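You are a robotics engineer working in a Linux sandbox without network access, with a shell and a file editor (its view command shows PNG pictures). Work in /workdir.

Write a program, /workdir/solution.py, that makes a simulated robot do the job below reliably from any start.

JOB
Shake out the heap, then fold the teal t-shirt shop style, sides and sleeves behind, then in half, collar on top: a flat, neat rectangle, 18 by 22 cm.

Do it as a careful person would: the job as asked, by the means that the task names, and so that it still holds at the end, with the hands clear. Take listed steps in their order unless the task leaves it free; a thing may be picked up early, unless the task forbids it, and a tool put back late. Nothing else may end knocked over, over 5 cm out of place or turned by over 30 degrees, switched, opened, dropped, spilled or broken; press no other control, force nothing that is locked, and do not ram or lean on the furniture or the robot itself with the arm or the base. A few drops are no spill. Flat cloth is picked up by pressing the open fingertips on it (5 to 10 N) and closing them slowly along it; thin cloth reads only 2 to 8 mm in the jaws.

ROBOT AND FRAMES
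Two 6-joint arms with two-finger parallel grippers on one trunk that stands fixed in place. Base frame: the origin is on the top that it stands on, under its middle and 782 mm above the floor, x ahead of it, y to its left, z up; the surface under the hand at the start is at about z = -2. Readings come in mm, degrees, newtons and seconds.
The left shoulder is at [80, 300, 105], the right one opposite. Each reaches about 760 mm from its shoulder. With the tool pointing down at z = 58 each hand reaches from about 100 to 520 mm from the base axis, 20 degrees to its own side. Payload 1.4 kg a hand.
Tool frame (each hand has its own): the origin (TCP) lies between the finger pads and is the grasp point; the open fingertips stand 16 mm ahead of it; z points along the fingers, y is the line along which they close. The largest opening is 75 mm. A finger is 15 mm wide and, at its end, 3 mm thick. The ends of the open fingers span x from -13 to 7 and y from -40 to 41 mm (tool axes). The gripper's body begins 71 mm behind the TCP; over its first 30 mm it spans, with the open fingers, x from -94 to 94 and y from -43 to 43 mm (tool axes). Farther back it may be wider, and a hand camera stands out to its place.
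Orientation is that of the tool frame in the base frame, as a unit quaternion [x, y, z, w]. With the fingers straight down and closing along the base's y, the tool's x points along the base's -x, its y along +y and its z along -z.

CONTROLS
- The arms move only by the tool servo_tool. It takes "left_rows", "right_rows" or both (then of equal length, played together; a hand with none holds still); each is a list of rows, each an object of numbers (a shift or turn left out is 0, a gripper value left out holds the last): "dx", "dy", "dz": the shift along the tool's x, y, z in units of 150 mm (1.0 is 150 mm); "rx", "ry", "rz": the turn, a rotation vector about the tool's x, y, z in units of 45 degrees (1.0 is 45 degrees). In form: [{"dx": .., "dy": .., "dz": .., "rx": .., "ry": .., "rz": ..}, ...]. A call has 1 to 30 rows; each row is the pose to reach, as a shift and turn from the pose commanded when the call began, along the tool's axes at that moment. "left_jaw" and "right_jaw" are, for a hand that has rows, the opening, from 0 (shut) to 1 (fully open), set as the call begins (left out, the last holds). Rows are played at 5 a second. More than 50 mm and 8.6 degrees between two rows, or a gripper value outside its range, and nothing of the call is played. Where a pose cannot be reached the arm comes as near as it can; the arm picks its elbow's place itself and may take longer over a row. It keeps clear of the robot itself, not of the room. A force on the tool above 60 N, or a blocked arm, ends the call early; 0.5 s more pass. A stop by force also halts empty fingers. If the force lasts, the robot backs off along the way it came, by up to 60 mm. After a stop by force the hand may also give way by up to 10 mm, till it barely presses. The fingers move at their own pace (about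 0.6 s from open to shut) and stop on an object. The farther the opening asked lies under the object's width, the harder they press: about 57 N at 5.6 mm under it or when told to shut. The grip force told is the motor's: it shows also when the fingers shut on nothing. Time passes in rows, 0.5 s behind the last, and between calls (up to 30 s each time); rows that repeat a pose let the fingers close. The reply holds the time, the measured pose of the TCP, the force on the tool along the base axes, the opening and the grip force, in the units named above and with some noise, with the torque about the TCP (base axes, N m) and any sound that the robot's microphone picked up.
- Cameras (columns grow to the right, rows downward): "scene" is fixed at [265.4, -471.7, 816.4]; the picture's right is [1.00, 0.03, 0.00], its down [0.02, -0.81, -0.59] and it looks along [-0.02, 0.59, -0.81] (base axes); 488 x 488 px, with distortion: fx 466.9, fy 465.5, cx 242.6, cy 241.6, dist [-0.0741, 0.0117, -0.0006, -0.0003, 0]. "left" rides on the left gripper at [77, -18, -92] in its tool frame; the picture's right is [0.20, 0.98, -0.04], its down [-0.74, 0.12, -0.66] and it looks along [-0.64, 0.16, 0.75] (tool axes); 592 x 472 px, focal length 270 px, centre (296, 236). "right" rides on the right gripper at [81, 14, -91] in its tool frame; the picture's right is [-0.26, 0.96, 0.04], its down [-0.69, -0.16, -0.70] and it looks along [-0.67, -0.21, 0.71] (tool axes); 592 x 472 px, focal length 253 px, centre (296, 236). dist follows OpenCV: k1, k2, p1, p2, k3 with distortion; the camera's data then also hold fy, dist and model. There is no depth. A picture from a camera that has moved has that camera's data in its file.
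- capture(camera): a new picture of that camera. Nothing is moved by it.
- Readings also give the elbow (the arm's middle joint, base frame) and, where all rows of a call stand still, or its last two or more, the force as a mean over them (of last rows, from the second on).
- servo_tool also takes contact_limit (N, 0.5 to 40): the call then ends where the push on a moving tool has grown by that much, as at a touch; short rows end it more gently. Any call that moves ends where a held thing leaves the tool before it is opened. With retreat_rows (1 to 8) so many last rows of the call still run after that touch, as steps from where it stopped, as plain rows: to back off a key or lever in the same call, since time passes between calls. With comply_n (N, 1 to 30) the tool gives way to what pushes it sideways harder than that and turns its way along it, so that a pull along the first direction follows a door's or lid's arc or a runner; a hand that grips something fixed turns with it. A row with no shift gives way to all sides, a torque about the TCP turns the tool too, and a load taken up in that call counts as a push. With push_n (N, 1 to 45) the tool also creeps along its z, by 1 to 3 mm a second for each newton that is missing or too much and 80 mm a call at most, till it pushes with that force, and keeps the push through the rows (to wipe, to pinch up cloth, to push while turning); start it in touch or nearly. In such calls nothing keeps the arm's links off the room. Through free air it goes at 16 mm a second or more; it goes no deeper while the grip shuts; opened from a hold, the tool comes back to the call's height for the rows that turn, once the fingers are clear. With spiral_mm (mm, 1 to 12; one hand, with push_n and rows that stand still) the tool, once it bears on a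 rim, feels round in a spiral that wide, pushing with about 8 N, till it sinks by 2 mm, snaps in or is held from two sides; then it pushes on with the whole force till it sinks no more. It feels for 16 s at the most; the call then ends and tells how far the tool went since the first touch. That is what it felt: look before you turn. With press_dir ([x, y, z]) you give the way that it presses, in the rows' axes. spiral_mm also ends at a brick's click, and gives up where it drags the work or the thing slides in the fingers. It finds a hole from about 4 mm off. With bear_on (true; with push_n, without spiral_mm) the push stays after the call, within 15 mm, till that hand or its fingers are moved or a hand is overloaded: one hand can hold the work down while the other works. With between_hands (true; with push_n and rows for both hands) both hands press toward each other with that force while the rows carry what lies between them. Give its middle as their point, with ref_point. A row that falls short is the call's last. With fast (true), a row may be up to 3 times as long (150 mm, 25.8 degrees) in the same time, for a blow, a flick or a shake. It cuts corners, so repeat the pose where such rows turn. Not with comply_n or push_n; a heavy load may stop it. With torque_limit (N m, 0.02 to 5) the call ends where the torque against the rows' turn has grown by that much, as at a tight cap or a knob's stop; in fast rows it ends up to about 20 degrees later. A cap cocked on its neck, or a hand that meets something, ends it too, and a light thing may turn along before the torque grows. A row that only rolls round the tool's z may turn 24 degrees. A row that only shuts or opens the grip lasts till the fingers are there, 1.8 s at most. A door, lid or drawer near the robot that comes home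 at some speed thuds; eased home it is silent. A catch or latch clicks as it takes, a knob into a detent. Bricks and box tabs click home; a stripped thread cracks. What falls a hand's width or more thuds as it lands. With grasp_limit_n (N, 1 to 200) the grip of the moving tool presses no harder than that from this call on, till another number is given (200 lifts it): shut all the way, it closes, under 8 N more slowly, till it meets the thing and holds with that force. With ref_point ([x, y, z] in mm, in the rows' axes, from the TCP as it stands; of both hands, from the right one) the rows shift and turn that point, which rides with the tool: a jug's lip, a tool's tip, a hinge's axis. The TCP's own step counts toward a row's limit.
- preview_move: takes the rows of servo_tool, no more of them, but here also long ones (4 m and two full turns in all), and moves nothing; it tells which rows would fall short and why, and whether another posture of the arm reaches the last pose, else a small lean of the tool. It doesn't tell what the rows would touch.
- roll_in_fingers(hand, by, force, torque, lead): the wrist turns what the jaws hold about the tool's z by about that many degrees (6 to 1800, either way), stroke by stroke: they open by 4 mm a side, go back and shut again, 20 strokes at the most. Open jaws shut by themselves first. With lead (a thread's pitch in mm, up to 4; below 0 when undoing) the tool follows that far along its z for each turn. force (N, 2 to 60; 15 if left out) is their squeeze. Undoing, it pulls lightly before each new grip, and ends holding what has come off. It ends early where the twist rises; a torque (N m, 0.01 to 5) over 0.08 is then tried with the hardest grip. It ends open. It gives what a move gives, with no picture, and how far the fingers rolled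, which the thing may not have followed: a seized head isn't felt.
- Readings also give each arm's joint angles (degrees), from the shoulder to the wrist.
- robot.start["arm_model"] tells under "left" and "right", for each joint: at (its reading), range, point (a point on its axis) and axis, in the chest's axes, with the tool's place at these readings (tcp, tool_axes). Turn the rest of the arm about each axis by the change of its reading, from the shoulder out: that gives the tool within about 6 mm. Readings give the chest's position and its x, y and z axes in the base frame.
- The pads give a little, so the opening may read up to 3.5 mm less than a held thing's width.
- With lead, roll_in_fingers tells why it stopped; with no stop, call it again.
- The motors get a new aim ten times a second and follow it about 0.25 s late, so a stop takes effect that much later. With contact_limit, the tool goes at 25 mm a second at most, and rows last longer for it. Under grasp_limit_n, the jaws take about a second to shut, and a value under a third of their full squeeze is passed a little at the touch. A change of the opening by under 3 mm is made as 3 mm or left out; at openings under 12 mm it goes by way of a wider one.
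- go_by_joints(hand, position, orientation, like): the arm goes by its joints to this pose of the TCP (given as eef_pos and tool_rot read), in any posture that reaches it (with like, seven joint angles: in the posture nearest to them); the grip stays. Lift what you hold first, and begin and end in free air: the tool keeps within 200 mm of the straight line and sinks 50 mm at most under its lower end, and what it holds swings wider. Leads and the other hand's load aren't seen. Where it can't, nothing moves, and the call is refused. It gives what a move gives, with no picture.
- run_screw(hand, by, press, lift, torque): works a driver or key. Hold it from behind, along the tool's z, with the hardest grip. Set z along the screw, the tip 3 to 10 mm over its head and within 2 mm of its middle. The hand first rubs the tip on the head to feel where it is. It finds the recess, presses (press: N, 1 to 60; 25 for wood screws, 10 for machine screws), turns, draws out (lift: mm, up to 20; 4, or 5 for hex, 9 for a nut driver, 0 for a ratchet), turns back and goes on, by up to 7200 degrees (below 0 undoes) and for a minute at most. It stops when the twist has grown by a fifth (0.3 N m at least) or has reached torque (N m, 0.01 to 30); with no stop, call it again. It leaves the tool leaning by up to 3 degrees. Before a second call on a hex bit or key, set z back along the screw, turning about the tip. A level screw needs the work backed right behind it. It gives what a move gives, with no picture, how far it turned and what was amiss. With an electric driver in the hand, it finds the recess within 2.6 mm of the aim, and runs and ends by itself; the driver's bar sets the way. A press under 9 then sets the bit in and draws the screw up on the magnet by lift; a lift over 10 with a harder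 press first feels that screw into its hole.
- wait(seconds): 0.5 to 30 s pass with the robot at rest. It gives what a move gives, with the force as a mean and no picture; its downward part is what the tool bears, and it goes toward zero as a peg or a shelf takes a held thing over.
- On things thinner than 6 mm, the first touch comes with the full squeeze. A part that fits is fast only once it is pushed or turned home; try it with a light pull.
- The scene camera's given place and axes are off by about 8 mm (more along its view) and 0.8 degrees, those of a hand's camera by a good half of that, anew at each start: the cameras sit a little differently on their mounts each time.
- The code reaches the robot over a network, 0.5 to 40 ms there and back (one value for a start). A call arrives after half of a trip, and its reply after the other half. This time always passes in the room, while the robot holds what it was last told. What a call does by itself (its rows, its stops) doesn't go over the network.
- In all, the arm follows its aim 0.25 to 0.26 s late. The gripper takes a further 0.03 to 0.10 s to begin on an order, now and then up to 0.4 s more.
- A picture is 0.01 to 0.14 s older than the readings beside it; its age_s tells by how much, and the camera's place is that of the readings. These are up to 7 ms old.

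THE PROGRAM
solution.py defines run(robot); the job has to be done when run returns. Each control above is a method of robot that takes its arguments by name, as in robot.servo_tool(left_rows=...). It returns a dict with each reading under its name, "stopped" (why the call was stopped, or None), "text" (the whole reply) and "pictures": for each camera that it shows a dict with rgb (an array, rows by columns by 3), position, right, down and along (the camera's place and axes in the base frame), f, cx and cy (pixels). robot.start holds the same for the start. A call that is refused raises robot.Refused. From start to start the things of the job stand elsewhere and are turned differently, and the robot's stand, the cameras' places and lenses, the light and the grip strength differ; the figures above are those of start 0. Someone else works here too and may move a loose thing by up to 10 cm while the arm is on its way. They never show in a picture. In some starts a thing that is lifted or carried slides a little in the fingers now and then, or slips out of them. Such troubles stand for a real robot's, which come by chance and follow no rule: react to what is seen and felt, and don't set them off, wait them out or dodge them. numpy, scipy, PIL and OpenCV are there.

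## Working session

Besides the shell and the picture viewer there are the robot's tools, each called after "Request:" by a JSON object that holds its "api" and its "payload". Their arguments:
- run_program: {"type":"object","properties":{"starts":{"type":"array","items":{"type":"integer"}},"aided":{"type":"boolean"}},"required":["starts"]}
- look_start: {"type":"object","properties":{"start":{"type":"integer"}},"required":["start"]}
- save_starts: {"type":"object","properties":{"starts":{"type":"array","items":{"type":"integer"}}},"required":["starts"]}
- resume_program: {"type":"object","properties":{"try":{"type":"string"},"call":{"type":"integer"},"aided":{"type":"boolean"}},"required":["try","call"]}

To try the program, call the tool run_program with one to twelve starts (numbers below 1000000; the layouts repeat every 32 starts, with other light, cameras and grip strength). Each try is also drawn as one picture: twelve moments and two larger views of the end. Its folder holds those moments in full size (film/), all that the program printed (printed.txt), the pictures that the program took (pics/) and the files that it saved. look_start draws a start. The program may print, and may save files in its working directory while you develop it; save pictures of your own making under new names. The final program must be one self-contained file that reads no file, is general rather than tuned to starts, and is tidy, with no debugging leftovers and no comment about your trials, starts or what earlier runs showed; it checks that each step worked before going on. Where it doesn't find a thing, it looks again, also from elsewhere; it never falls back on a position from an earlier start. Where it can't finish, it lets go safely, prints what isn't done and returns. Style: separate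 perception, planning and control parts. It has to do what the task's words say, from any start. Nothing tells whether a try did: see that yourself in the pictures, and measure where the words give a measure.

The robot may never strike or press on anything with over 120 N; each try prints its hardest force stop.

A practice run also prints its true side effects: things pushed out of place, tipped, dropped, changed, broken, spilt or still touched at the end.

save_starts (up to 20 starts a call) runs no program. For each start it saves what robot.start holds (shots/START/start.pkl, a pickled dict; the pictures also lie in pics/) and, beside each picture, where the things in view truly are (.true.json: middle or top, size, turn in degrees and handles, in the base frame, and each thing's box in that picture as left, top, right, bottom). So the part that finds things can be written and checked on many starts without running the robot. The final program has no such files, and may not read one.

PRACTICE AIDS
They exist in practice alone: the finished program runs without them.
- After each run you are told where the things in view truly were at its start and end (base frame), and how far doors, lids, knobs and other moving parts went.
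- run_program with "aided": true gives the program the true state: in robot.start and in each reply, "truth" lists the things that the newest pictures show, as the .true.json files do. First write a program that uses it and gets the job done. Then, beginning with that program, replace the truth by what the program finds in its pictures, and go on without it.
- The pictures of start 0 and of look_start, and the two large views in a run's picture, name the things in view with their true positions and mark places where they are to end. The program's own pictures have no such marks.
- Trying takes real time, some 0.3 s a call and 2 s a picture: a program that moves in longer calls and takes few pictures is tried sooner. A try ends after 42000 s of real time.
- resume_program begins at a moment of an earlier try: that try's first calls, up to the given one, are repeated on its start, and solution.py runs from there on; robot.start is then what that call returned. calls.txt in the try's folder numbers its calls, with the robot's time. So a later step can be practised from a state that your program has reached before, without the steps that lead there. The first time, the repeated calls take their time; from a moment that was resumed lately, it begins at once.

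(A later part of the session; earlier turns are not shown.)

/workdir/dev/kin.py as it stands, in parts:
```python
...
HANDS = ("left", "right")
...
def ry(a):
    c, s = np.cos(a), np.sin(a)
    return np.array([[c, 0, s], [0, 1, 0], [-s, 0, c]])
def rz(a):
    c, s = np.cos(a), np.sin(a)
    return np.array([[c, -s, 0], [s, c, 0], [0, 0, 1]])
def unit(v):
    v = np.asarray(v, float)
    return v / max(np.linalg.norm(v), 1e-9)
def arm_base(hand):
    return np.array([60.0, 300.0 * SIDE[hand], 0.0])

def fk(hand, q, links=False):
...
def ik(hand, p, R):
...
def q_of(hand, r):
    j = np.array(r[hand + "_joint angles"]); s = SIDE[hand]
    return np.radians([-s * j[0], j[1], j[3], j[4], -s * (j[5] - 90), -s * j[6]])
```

```bash
cd /workdir; ls runs/004_start0 runs/004_start0/*/; cat runs/004_start0/calls.txt; grep -v -e chest -e elbow -e moment runs/004_start0/printed.txt | cut -c1-200 | head -150
```

```text
runs/004_start0:
calls.txt
film
film.png
pics
printed.txt
solution.py

runs/004_start0/film/:
00_0s.png
01_0s.png
02_3s.png
03_3s.png
04_3s.png
05_10s.png
06_10s.png
07_12s.png
08_12s.png
09_12s.png
10_12s.png
11_12s.png

runs/004_start0/pics/:
000_left.json
000_left.png
000_right.json
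000_right.png
000_scene.json
000_scene.png
003_left.json
003_left.png
004_right.json
004_right.png
005_scene.json
005_scene.png
012_left.json
012_left.png
013_right.json
013_right.png
014_scene.json
014_scene.png
1 1.4 s go_by_joints
2 2.9 s go_by_joints
3 2.9 s capture
4 2.9 s capture
5 2.9 s capture
6 4.3 s go_by_joints
7 5.5 s servo_tool
8 7.8 s servo_tool
9 9.7 s servo_tool
10 11.8 s servo_tool
11 11.9 s capture
12 11.9 s capture
13 11.9 s capture
cmd [288.7 123.1 319.3]
== go wall 0.9
t: 1.4
left_eef_pos: [290.4, 122.7, 319.3]
left_tool_rot: [-0.67, 0.685, -0.277, -0.065]
left_wrist_force: [0.1, 0.7, 0.0]
left_width: 75.1
left_grasp_force: 0.0
left_joint angles: [18.0, -13.8, 0.0, 82.9, 84.7, 69.1, 111.6]
right_eef_pos: [399.3, -297.6, 130.8]
right_tool_rot: [0.003, 1.0, 0.002, 0.003]
right_wrist_force: [-0.5, -0.6, 0.8]
right_width: 75.1
right_grasp_force: 0.0
right_joint angles: [0.2, 24.9, 0.0, 72.8, 82.0, 89.8, 0.5]
[{'name': 'teal t-shirt', 'centre': [277.0, 259.0, 21.0], 'corners': [[155.0, 229.0, 9.0], [328.0, 139.0, 7.0], [367.0, 290.0, 3.0], [238.0, 342.0, 11.0]], 'top_z': 72.0, 'own_corners': [[252.0, 240.0
cmd [ 288.7 -123.1  319.3]
== go wall 1.8
t: 2.9
left_eef_pos: [290.4, 122.6, 319.4]
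left_tool_rot: [-0.67, 0.685, -0.277, -0.065]
left_wrist_force: [-0.5, 0.3, -1.1]
left_width: 75.1
left_grasp_force: 0.0
left_joint angles: [18.0, -13.8, 0.0, 82.9, 84.7, 69.1, 111.6]
right_eef_pos: [290.9, -123.5, 319.4]
right_tool_rot: [0.671, 0.685, 0.277, -0.063]
right_wrist_force: [1.0, 0.2, 1.0]
right_width: 75.1
right_grasp_force: 0.0
right_joint angles: [17.8, -13.8, 0.0, 82.9, 84.7, 69.2, 111.4]
[{'name': 'teal t-shirt', 'centre': [277.0, 259.0, 21.0], 'corners': [[155.0, 229.0, 9.0], [328.0, 139.0, 7.0], [367.0, 290.0, 3.0], [238.0, 342.0, 11.0]], 'top_z': 72.0, 'own_corners': [[252.0, 240.0
== cap left wall 2.5
taken
[{'name': 'teal t-shirt', 'centre': [277.0, 259.0, 21.0], 'corners': [[155.0, 229.0, 9.0], [328.0, 139.0, 7.0], [367.0, 290.0, 3.0], [238.0, 342.0, 11.0]], 'top_z': 72.0, 'own_corners': [[252.0, 240.0
== cap right wall 2.9
taken
[{'name': 'teal t-shirt', 'centre': [277.0, 259.0, 21.0], 'corners': [[155.0, 229.0, 9.0], [328.0, 139.0, 7.0], [367.0, 290.0, 3.0], [238.0, 342.0, 11.0]], 'top_z': 72.0, 'own_corners': [[252.0, 240.0
== cap scene wall 3.4
taken
[{'name': 'teal t-shirt', 'centre': [277.0, 259.0, 21.0], 'corners': [[155.0, 229.0, 9.0], [328.0, 139.0, 7.0], [367.0, 290.0, 3.0], [238.0, 342.0, 11.0]], 'top_z': 72.0, 'own_corners': [[252.0, 240.0
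cmd [277, 259, 140]
== go wall 4.2
t: 4.3
left_eef_pos: [276.4, 258.4, 140.4]
left_tool_rot: [-0.003, 1.0, 0.0, 0.001]
left_wrist_force: [0.0, -0.4, 1.1]
left_width: 75.1
left_grasp_force: 0.1
left_joint angles: [9.0, -1.9, 0.0, 102.9, 78.8, 90.0, 9.4]
right_eef_pos: [290.3, -122.7, 319.3]
right_tool_rot: [0.669, 0.686, 0.277, -0.064]
right_wrist_force: [1.3, -0.5, 1.7]
right_width: 75.1
right_grasp_force: 0.1
right_joint angles: [18.0, -13.9, 0.0, 82.9, 84.7, 69.2, 111.5]
[{'name': 'teal t-shirt', 'centre': [277.0, 259.0, 21.0], 'corners': [[155.0, 229.0, 9.0], [328.0, 139.0, 7.0], [367.0, 290.0, 3.0], [238.0, 342.0, 11.0]], 'top_z': 72.0, 'own_corners': [[252.0, 240.0
cmd [277, 259, 35]
== mv wall 8.9
t: 5.5
left_eef_pos: [276.9, 258.6, 36.8]
left_tool_rot: [-0.002, 1.0, -0.001, 0.001]
left_wrist_force: [1.0, -0.1, 2.8]
left_width: 75.1
left_grasp_force: 0.1
left_joint angles: [8.9, 1.9, 0.0, 123.3, 54.7, 89.9, 9.1]
right_eef_pos: [290.3, -122.7, 319.3]
right_tool_rot: [0.669, 0.686, 0.277, -0.064]
right_wrist_force: [0.4, 0.3, 1.2]
right_width: 75.1
right_grasp_force: 0.0
right_joint angles: [18.0, -13.9, 0.0, 82.9, 84.7, 69.2, 111.5]
left joints allow a turn about the tool's z of: [130.0, -110.0]
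[{'name': 'teal t-shirt', 'centre': [276.0, 259.0, 15.0], 'corners': [[155.0, 228.0, 9.0], [326.0, 139.0, 7.0], [367.0, 289.0, 4.0], [237.0, 342.0, 8.0]], 'top_z': 52.0, 'own_corners': [[252.0, 240.0,
cmd [277, 259, 35]
== mv wall 35.3
t: 7.8
left_eef_pos: [276.3, 258.6, 35.8]
left_tool_rot: [-0.002, 1.0, -0.002, -0.001]
left_wrist_force: [-1.0, -0.3, 2.3]
left_mean force: [-0.11, -0.24, 2.31]
left_width: 7.2
left_grasp_force: 50.6
left_joint angles: [8.9, 2.0, 0.0, 123.3, 54.7, 89.8, 9.1]
right_eef_pos: [290.3, -122.7, 319.3]
right_tool_rot: [0.669, 0.686, 0.277, -0.064]
right_wrist_force: [0.4, 0.3, 0.9]
right_mean force: [1.21, -0.08, 1.21]
right_width: 75.1
right_grasp_force: 0.1
right_joint angles: [18.0, -13.9, 0.0, 82.9, 84.7, 69.2, 111.5]
left joints allow a turn about the tool's z of: [130.0, -110.0]
[{'name': 'teal t-shirt', 'centre': [277.0, 259.0, 16.0], 'corners': [[153.0, 252.0, 9.0], [312.0, 140.0, 8.0], [369.0, 240.0, 22.0], [317.0, 353.0, -1.0]], 'top_z': 54.0, 'own_corners': [[253.0, 245.
cmd [300, 200, 300]
== mv wall 56.8
t: 9.7
left_eef_pos: [298.7, 197.9, 300.3]
left_tool_rot: [0.177, 0.905, -0.084, 0.377]
left_wrist_force: [-0.7, 1.6, -2.8]
left_width: 6.7
left_grasp_force: 47.3
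left_joint angles: [22.5, -22.8, 0.0, 89.5, 67.8, 89.1, 0.7]
right_eef_pos: [290.3, -122.7, 319.3]
right_tool_rot: [0.669, 0.686, 0.277, -0.064]
right_wrist_force: [1.2, 0.3, 1.7]
right_width: 75.1
right_grasp_force: 0.0
right_joint angles: [18.0, -13.9, 0.0, 82.9, 84.7, 69.2, 111.5]
left joints allow a turn about the tool's z of: [120.0, -120.0]
[{'name': 'teal t-shirt', 'centre': [325.0, 184.0, 251.0], 'corners': [[222.0, 186.0, 173.0], [368.0, 101.0, 227.0], [411.0, 207.0, 142.0], [333.0, 265.0, 150.0]], 'top_z': 339.0, 'own_corners': [[307
cmd [330, 100, 560]
== mv wall 78.2
t: 11.8
left_eef_pos: [329.7, 101.6, 553.9]
left_tool_rot: [0.218, 0.681, -0.221, 0.664]
left_wrist_force: [0.3, 0.6, -3.6]
left_width: 6.7
left_grasp_force: 47.0
left_joint angles: [36.3, -3.7, 0.0, 39.0, 55.9, 90.0, 0.6]
right_eef_pos: [290.3, -122.7, 319.3]
right_tool_rot: [0.669, 0.686, 0.277, -0.064]
right_wrist_force: [0.5, -0.8, 1.6]
right_width: 75.1
right_grasp_force: 0.1
right_joint angles: [18.0, -13.9, 0.0, 82.9, 84.7, 69.2, 111.5]
left joints allow a turn about the tool's z of: [110.0, -110.0]
[{'name': 'teal t-shirt', 'centre': [353.0, 79.0, 530.0], 'corners': [[289.0, 70.0, 499.0], [373.0, -19.0, 525.0], [445.0, 61.0, 543.0], [351.0, 169.0, 427.0]], 'top_z': 623.0, 'own_corners': [[349.0,
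== cap left wall 79.0
taken
[{'name': 'teal t-shirt', 'centre': [353.0, 79.0, 530.0], 'corners': [[289.0, 71.0, 499.0], [374.0, -19.0, 525.0], [445.0, 61.0, 542.0], [351.0, 171.0, 427.0]], 'top_z': 623.0, 'own_corners': [[349.0,
== cap right wall 79.9
taken
[{'name': 'teal t-shirt', 'centre': [353.0, 80.0, 530.0], 'corners': [[288.0, 76.0, 510.0], [374.0, -19.0, 525.0], [444.0, 61.0, 542.0], [350.0, 174.0, 428.0]], 'top_z': 623.0, 'own_corners': [[349.0,
== cap scene wall 81.0
taken
[{'name': 'teal t-shirt', 'centre': [352.0, 80.0, 530.0], 'corners': [[288.0, 77.0, 510.0], [374.0, -20.0, 526.0], [444.0, 62.0, 541.0], [348.0, 175.0, 429.0]], 'top_z': 623.0, 'own_corners': [[349.0,
Traceback (most recent call last):
  File "solution.py", line 95, in run
    go('right',[200,-180,280],rz(0.75)@ry(np.pi/2+0.2))
    ~~^^^^^^^^^^^^^^^^^^^^^^^^^^^^^^^^^^^^^^^^^^^^^^^^^
  File "solution.py", line 78, in go
    r=robot.go_by_joints(hand=h,position=list(map(float,p)),orientation=list(map(float,Rot.from_matrix(R).as_quat())))
```

View /workdir/runs/004_start0/film.png

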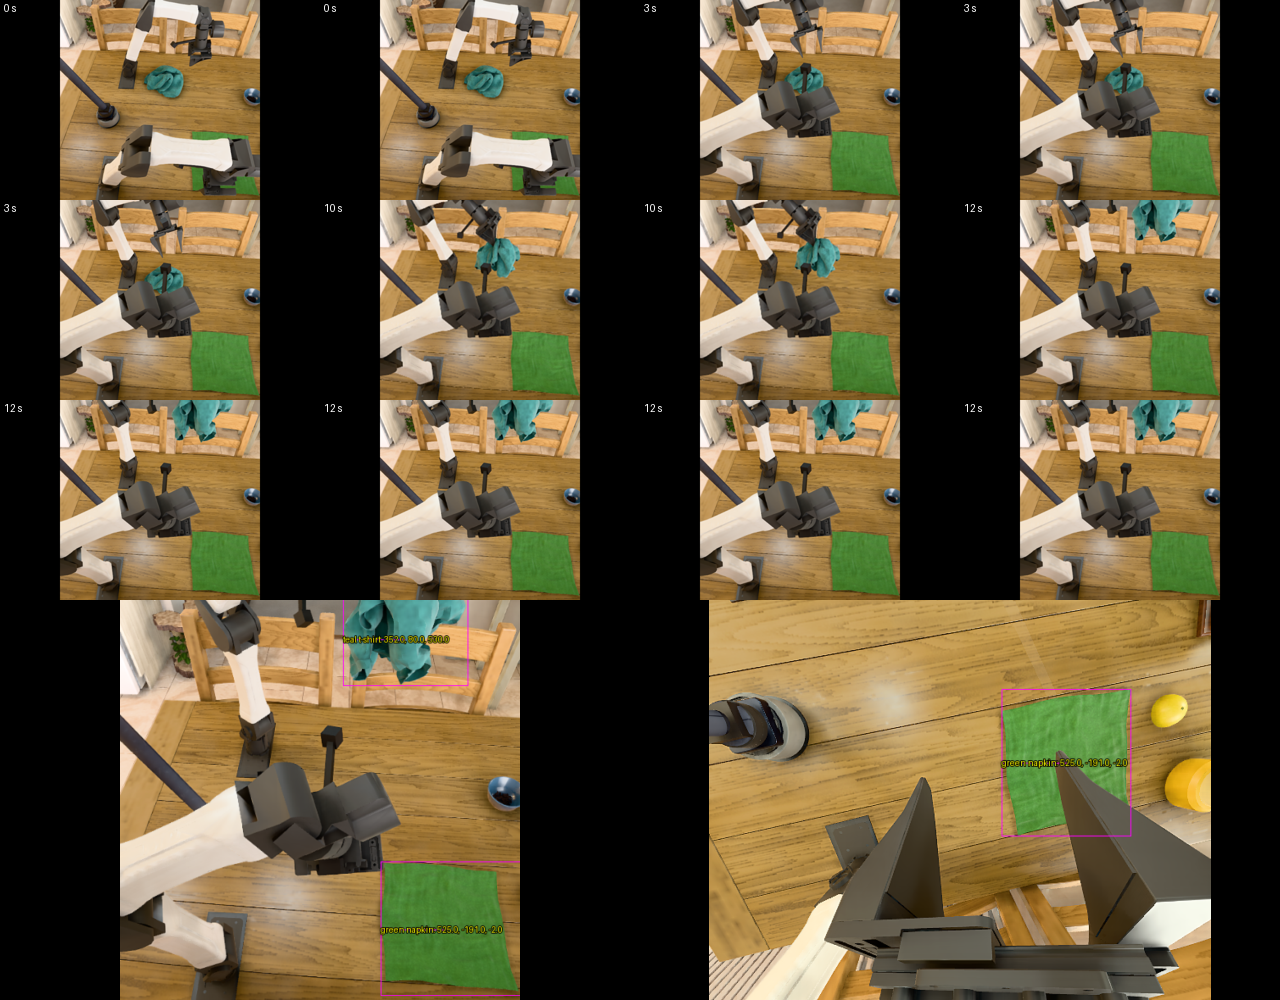

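```bash
cd /workdir && cat > dev/mont.py <<'E'
import sys,cv2,numpy as np,glob,os
def mont(files,out,cols=3,w=592,h=472):
    ims=[]
    for f in files:
        im=cv2.imread(f); s=min(w/im.shape[1],h/im.shape[0]); im=cv2.resize(im,None,fx=s,fy=s,interpolation=cv2.INTER_AREA if s<1 else cv2.INTER_CUBIC)[:h,:w]
        c=np.zeros((h,w,3),np.uint8); c[:im.shape[0],:im.shape[1]]=im
        parts=f.split('/'); lab=(parts[1].split('_',1)[-1][5:]+' ' if parts[0]=='runs' else '')+os.path.basename(f)[:-4]
        cv2.putText(c,lab,(4,14),0,0.5,(0,0,0),3);cv2.putText(c,lab,(4,14),0,0.5,(255,255,255),1); ims.append(c)
    while len(ims)%cols: ims.append(np.zeros((h,w,3),np.uint8))
    cv2.imwrite(out,np.vstack([np.hstack(ims[i:i+cols]) for i in range(0,len(ims),cols)]))
if __name__=='__main__':
    cols=int(sys.argv[1]); w=int(sys.argv[2]); h=int(sys.argv[3])
    mont(sys.argv[4:],'view/m.jpg',cols,w,h)
E
python3 dev/mont.py 3 500 400 runs/004_start0/pics/{003_left,004_right,012_left}.png; ps aux | head -20
```

```text
USER       PID %CPU %MEM    VSZ   RSS TTY      STAT START   TIME COMMAND
root         1  0.3  0.3  64572 12500 ?        S<Ll 10:49   0:02 /process_api --firecracker-init --addr 0.0.0.0:2024 --max-ws-buffer-size 32768 --block-local-connections --log-vsock-port 5002 --control-vsock-port 5001 --listen-vsock-port 2024 --tcp-readiness-only --auth-required
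root         2  0.0  0.0      0     0 ?        S    10:49   0:00 [kthreadd]
root         3  0.0  0.0      0     0 ?        S    10:49   0:00 [pool_workqueue_release]
root         4  0.0  0.0      0     0 ?        I<   10:49   0:00 [kworker/R-rcu_gp]
root         5  0.0  0.0      0     0 ?        I<   10:49   0:00 [kworker/R-sync_wq]
root         6  0.0  0.0      0     0 ?        I<   10:49   0:00 [kworker/R-kvfree_rcu_reclaim]
root         7  0.0  0.0      0     0 ?        I<   10:49   0:00 [kworker/R-slub_flushwq]
root         8  0.0  0.0      0     0 ?        I<   10:49   0:00 [kworker/R-netns]
root        10  0.0  0.0      0     0 ?        I<   10:49   0:00 [kworker/0:0H-kblockd]
root        11  0.0  0.0      0     0 ?        I    10:49   0:00 [kworker/0:1-virtio_vsock]
root        12  0.0  0.0      0     0 ?        I    10:49   0:00 [kworker/u8:0-ext4-rsv-conversion]
root        13  0.0  0.0      0     0 ?        I<   10:49   0:00 [kworker/R-mm_percpu_wq]
root        14  0.0  0.0      0     0 ?        S    10:49   0:00 [ksoftirqd/0]
root        15  0.0  0.0      0     0 ?        I    10:49   0:00 [rcu_preempt]
root        16  0.0  0.0      0     0 ?        S    10:49   0:00 [rcu_exp_par_gp_kthread_worker/0]
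root        17  0.0  0.0      0     0 ?        S    10:49   0:00 [rcu_exp_gp_kthread_worker]
root        18  0.0  0.0      0     0 ?        S    10:49   0:00 [migration/0]
root        19  0.0  0.0      0     0 ?        I<   10:49   0:00 [kworker/R-vmap_drain]
root        20  0.0  0.0      0     0 ?        I<   10:49   0:00 [kworker/R-vmap_drain_helpers]
```

View /workdir/view/m.jpg

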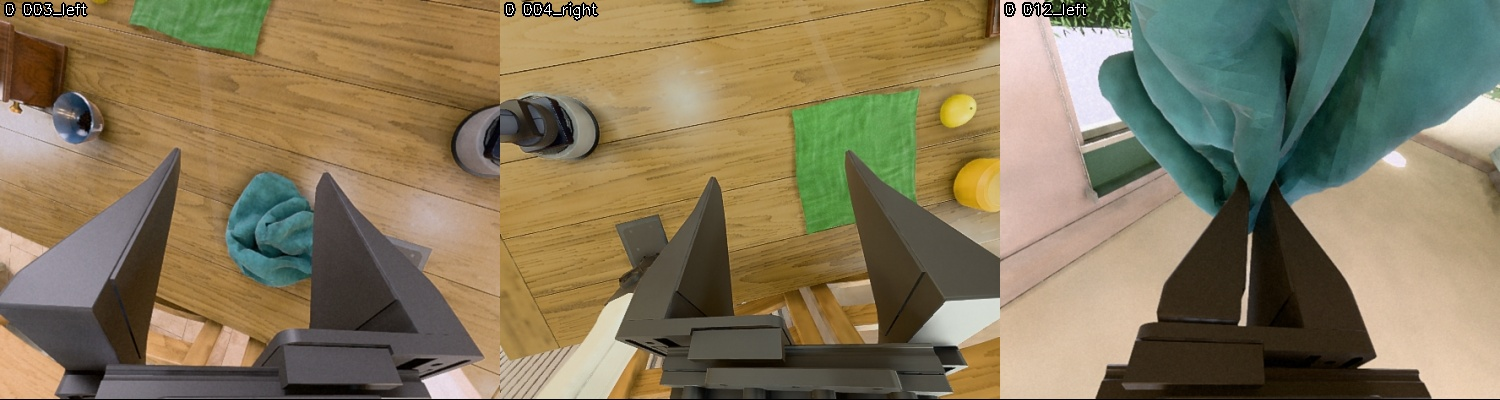

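```bash
cd /workdir && cat > dev/t3.py <<'E'
import json, numpy as np
for i in range(32):
    t=json.load(open(f'shots/{i}/pics/000_scene.true.json'))['things'][0]
    c=np.array(t['centre']); o=np.array(t['own_corners'])
    print(i,c,[ (int(np.linalg.norm((p-c)[:2])),list(map(int,p))) for p in o],t['neck'])
E
python3 dev/t3.py
```

```text
0 [277. 259.  21.] [(31, [252, 240, -1]), (88, [235, 181, -1]), (89, [240, 177, 15]), (46, [284, 305, -1])] [174.0, 226.0, 2.0]
1 [324. 247.  24.] [(4, [328, 249, -2]), (62, [381, 272, -2]), (66, [389, 260, 8]), (46, [287, 219, -3])] [417.0, 190.0, -2.0]
2 [396. 361.  18.] [(23, [415, 347, -5]), (93, [486, 334, -5]), (101, [455, 443, 19]), (105, [291, 367, -5])] [455.0, 271.0, -2.0]
3 [401. 243.  26.] [(21, [421, 250, 1]), (65, [451, 286, 28]), (89, [434, 326, 0]), (52, [367, 203, 0])] [345.0, 316.0, 5.0]
4 [359. 353.  28.] [(77, [377, 428, -1]), (45, [373, 396, 11]), (105, [285, 428, -1]), (86, [441, 324, -1])] [259.0, 316.0, 2.0]
5 [330. 296.  19.] [(99, [413, 350, 2]), (66, [374, 346, 4]), (137, [365, 429, -1]), (110, [327, 186, -3])] [261.0, 368.0, 6.0]
6 [214. 314.  20.] [(22, [226, 295, -5]), (57, [264, 343, -5]), (100, [290, 379, -4]), (87, [190, 230, -5])] [317.0, 319.0, -4.0]
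7 [313. 367.  21.] [(83, [386, 407, 0]), (101, [336, 466, 0]), (68, [310, 435, -1]), (117, [386, 275, -1])] [200.0, 370.0, 7.0]
8 [385. 277.  22.] [(120, [495, 326, 0]), (101, [437, 364, 10]), (78, [433, 339, -1]), (109, [363, 170, -1])] [311.0, 351.0, 7.0]
9 [332. 241.  27.] [(73, [389, 195, -3]), (32, [362, 229, -4]), (41, [299, 266, -4]), (88, [419, 223, -3])] [343.0, 362.0, -3.0]
10 [325. 268.  28.] [(77, [389, 312, 21]), (71, [311, 338, 18]), (80, [316, 348, 0]), (73, [387, 307, 0])] [318.0, 276.0, 2.0]
11 [344. 350.  25.] [(53, [373, 395, -4]), (29, [344, 379, -4]), (31, [315, 339, -5]), (69, [361, 417, -4])] [225.0, 345.0, -4.0]
12 [309. 220.  25.] [(68, [345, 162, -2]), (33, [339, 206, 15]), (89, [397, 235, -3]), (103, [229, 154, -3])] [340.0, 314.0, 3.0]
13 [444. 301.  18.] [(18, [459, 311, -8]), (64, [412, 357, -8]), (104, [380, 383, 0]), (83, [521, 332, 5])] [485.0, 375.0, -6.0]
14 [335. 335.  28.] [(41, [372, 317, 1]), (62, [373, 384, 1]), (80, [363, 411, 13]), (84, [341, 251, 1])] [389.0, 414.0, 2.0]
15 [376. 271.  25.] [(56, [432, 261, 0]), (69, [399, 337, 1]), (98, [369, 369, 0]), (92, [428, 195, 0])] [274.0, 293.0, 7.0]
16 [391. 320.  18.] [(70, [447, 363, -5]), (68, [380, 388, -6]), (94, [326, 388, -6]), (86, [477, 315, -6])] [312.0, 270.0, -2.0]
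17 [259. 299.  20.] [(69, [288, 362, 9]), (60, [217, 342, -7]), (104, [157, 276, -7]), (95, [305, 383, -7])] [244.0, 206.0, 4.0]
18 [296. 287.  23.] [(32, [268, 271, -4]), (70, [299, 217, -4]), (108, [346, 191, 22]), (79, [241, 345, -4])] [302.0, 206.0, 11.0]
19 [424. 221.  21.] [(54, [445, 171, -5]), (73, [406, 292, -5]), (117, [389, 333, 3]), (108, [490, 135, -5])] [507.0, 284.0, -5.0]
20 [268. 221.  24.] [(11, [260, 213, 1]), (57, [325, 221, 1]), (83, [346, 191, 1]), (88, [180, 214, 1])] [340.0, 149.0, 8.0]
21 [293. 287.  22.] [(10, [303, 283, -3]), (53, [252, 253, -3]), (60, [234, 272, 6]), (76, [325, 356, -4])] [189.0, 330.0, -2.0]
22 [315. 276.  18.] [(88, [227, 268, -6]), (32, [284, 268, 24]), (91, [249, 213, 23]), (87, [364, 348, -7])] [261.0, 188.0, -2.0]
23 [415. 295.  30.] [(44, [459, 299, -4]), (55, [425, 240, -4]), (26, [416, 269, -4]), (71, [479, 327, -3])] [317.0, 264.0, -2.0]
24 [314. 300.  27.] [(29, [298, 325, -3]), (40, [284, 273, -3]), (66, [275, 246, 5]), (84, [299, 383, -2])] [245.0, 246.0, -2.0]
25 [279. 362.  25.] [(51, [296, 411, 0]), (48, [235, 341, 0]), (104, [176, 346, -1]), (104, [361, 427, -1])] [299.0, 244.0, 0.0]
26 [376. 244.  32.] [(93, [283, 251, 8]), (53, [335, 210, 1]), (67, [360, 178, 1]), (41, [346, 272, 67])] [348.0, 151.0, 16.0]
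27 [326. 278.  19.] [(19, [344, 271, -8]), (74, [382, 327, -8]), (87, [390, 338, 16]), (65, [304, 216, -8])] [407.0, 296.0, 6.0]
28 [373. 352.  21.] [(39, [334, 356, -6]), (63, [344, 296, -6]), (33, [385, 321, 9]), (62, [339, 405, -7])] [323.0, 258.0, -6.0]
29 [232. 264.  23.] [(45, [188, 254, -5]), (77, [176, 317, -5]), (42, [242, 305, -5]), (93, [217, 172, -6])] [315.0, 358.0, -4.0]
30 [342. 221.  18.] [(28, [326, 245, -8]), (82, [267, 255, -8]), (72, [276, 251, 13]), (86, [415, 268, 3])] [324.0, 324.0, -8.0]
31 [285. 204.  31.] [(53, [257, 158, -2]), (87, [206, 167, -2]), (52, [298, 153, -2]), (82, [335, 139, -2])] [228.0, 289.0, -2.0]
```

```bash
cd /workdir && cat > dev/ctl0.py <<'E'

import time, pickle, os
import cv2
np.set_printoptions(precision=1,suppress=True,linewidth=200)
ROW_KEYS = ("dx", "dy", "dz", "rx", "ry", "rz")
OTHER = {"left": "right", "right": "left"}
T0 = time.time()

def radial_rot(hand, p, tilt, roll=0.0):
    d = np.asarray(p, float) - arm_base(hand)
    return rz(np.arctan2(d[1], d[0])) @ ry(np.pi - np.radians(tilt)) @ rz(np.radians(roll))

def steepest(hand, p, roll=0.0, tilt=0):
    for t in np.arange(tilt, 140, 2.0):
        R = radial_rot(hand, p, t, roll)
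        if ik(hand, p, R) is not None:
            return np.array(p, float), R
    raise ValueError("unreachable %s %s" % (hand, p))

def blend(a, b, s):
    rv = Rot.from_matrix(a[1].T @ b[1]).as_rotvec()
    return a[0] + s * (b[0] - a[0]), a[1] @ Rot.from_rotvec(rv * s).as_matrix()

def gap(a, b):
    return np.linalg.norm(b[0] - a[0]), np.degrees(Rot.from_matrix(a[1].T @ b[1]).magnitude())

class Arms:
    def __init__(self, robot):
        self.robot = robot
        self.r = robot.start if "left_eef_pos" in robot.start else robot.wait(seconds=0.5)
        self.cmd = {h: self.pose(h) for h in HANDS}
        self.truth = robot.start.get("truth")
        self.n = 0
    def pose(self, h):
        return np.array(self.r[h + "_eef_pos"], float), Rot.from_quat(self.r[h + "_tool_rot"]).as_matrix()
    def shirt(self):
        t = [t for t in (self.truth or []) if "shirt" in t["name"]]
        return t[0] if t else None
    def note(self, tag, r):
        self.r = r
        if r.get("truth"): self.truth = r["truth"]
        s = self.shirt()
        print("%-8s t%.1f w%.0f" % (tag, r["t"], time.time() - T0), *["%s %s e%s F%s w%.1f" % (h[0], self.pose(h)[0], self.pose(h)[0]-self.cmd[h][0], r[h + "_wrist_force"], r[h + "_width"]) for h in HANDS], r["stopped"] or "")
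        if r["stopped"]: print(r["text"])
        if s: print("            ", s["own_corners"], s["neck"], s["lies_open"], s["top_z"])
    def jump(self, h, pose):
        r = self.robot.go_by_joints(hand=h, position=pose[0].tolist(), orientation=Rot.from_matrix(pose[1]).as_quat().tolist())
        self.cmd[h] = pose
        self.note("jump", r)
    def play(self, paths, jaw=None, **opt):
        n = max(map(len, paths.values()))
        paths = {h: list(p) + [p[-1]] * (n - len(p)) for h, p in paths.items()}
        for i in range(0, n, 30):
            args = dict(opt)
            for h, path in paths.items():
                p0, R0 = self.cmd[h]
                args[h + "_rows"] = [dict(zip(ROW_KEYS, np.r_[R0.T @ (p - p0) / 150, Rot.from_matrix(R0.T @ R).as_rotvec(degrees=True) / 45].tolist())) for p, R in path[i:i + 30]]
                if jaw and h in jaw: args[h + "_jaw"] = jaw[h]
            r = self.robot.servo_tool(**args)
            for h, path in paths.items(): self.cmd[h] = path[i:i + 30][-1]
            self.note("play", r)
            if r["stopped"] or "push_n" in opt:
                for h in paths: self.cmd[h] = self.pose(h)
                break
        return r
    def move(self, goals, jaw=None, joint=False, step=45.0, **opt):
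        """goals: hand -> pose or list of poses"""
        goals = {h: g if isinstance(g, list) else [g] for h, g in goals.items()}
        m = max(map(len, goals.values()))
        paths = {h: [] for h in goals}
        last = {h: self.cmd[h] for h in goals}
        turn = 8.0 * (3 if opt.get("fast") else 1)
        for k in range(m):
            curves = {}
            for h, g in goals.items():
                a, b = last[h], g[min(k, len(g) - 1)]
                qa, qb = (ik(h, *a), ik(h, *b)) if joint else (None, None)
                if joint and qa is None and k == 0: qa = q_of(h, self.r)
                curves[h] = (lambda s, a=a, b=b: blend(a, b, s)) if qa is None or qb is None else (lambda s, h=h, qa=qa, qb=qb: fk(h, qa + s * (qb - qa)))
                last[h] = b
            n = 1
            while True:
                seg = {h: [c(i / n) for i in range(n + 1)] for h, c in curves.items()}
                worst = max(max(d / step, a / turn) for s in seg.values() for d, a in map(gap, s[:-1], s[1:]))
                if worst <= 1: break
                n = max(n + 1, int(n * worst))
            for h in goals: paths[h] += seg[h][1:]
        return self.play(paths, jaw, **opt)
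    def grip(self, jaw, **opt):
        return self.play({h: [self.cmd[h]] for h in jaw}, jaw, **opt)
    def cap(self, *cams):
        out = []
        for c in cams:
            r = self.robot.capture(camera=c)
            if r.get("truth") and any("shirt" in t["name"] for t in r["truth"]): self.truth = r["truth"]
            pic = r["pictures"][c]; out.append(pic)
            self.n += 1
            pickle.dump(dict(pic=pic, cam=c, read={k: v for k, v in self.r.items() if k not in ("pictures",)}, truth=r.get("truth")), open("cap%03d.pkl" % self.n, "wb"))
        return out
MIRROR = np.array([-1, 1, 1, 1, -1, -1])
def joint_pose(h, deg):
    return fk(h, np.radians(deg) * (1 if h == "left" else MIRROR))
E
cat > dev/probe2.py <<'E'
def run(robot):
    A = Arms(robot)
    VIEW = [-18, -14, 78, 85, 32, -112]
    A.jump('right', joint_pose('right', [-25, -30, 85, 80, 30, -112]))
    s = A.shirt(); c = np.array(s['centre']); o = np.array(s['own_corners'][:2])
    k = np.argmax(np.linalg.norm((o - c)[:, :2], axis=1)); g = o[k] + 12 * unit((c - o[k]) * [1, 1, 0])
    tz = min(p[2] for p in s['own_corners']) - 1
    A.jump('left', steepest('left', [g[0], g[1], 130]))
    A.cap('left')
    A.move({'left': steepest('left', [g[0], g[1], tz + 16])}, jaw={'left': 0.5})
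    A.move({'left': steepest('left', [g[0], g[1], tz + 8])})
    A.cap('left')
    A.grip({'left': 0})
    top = steepest('left', [330, 150, 600])
    A.move({'left': [steepest('left', [330, 250, 250]), top]})
    A.cap('left', 'right', 'scene')
    lo = steepest('left', [330, 150, 500])
    A.play({'left': [lo, top, lo, top, lo, top, top, top]}, fast=True)
    A.move({'right': steepest('right', [200, -170, 330], roll=100, tilt=80)}, joint=True)
    A.cap('right', 'scene')
    A.move({'left': [steepest('left', [300, 0, 420]), steepest('left', [330, 200, 150]), steepest('left', [330, 380, 40])]})
    A.grip({'left': 1})
    A.move({'left': [steepest('left', [330, 380, 150]), joint_pose('left', VIEW)], 'right': joint_pose('right', VIEW)}, joint=True)
    A.cap('left', 'right', 'scene')
E
cat dev/kin.py dev/ctl0.py dev/probe2.py > solution.py; python3 -c "
from solution import *
print(steepest('right', [200, -170, 330], roll=100, tilt=80), steepest('left', [330, 150, 600]))"
```

```text
(array([ 200., -170.,  330.]), array([[-0.6,  0.2,  0.7],
       [ 0.7, -0. ,  0.7],
       [ 0.2,  1. , -0.2]])) (array([330., 150., 600.]), array([[ 0.1,  0.5,  0.9],
       [-0.1,  0.9, -0.5],
       [-1. ,  0. ,  0.1]]))
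```

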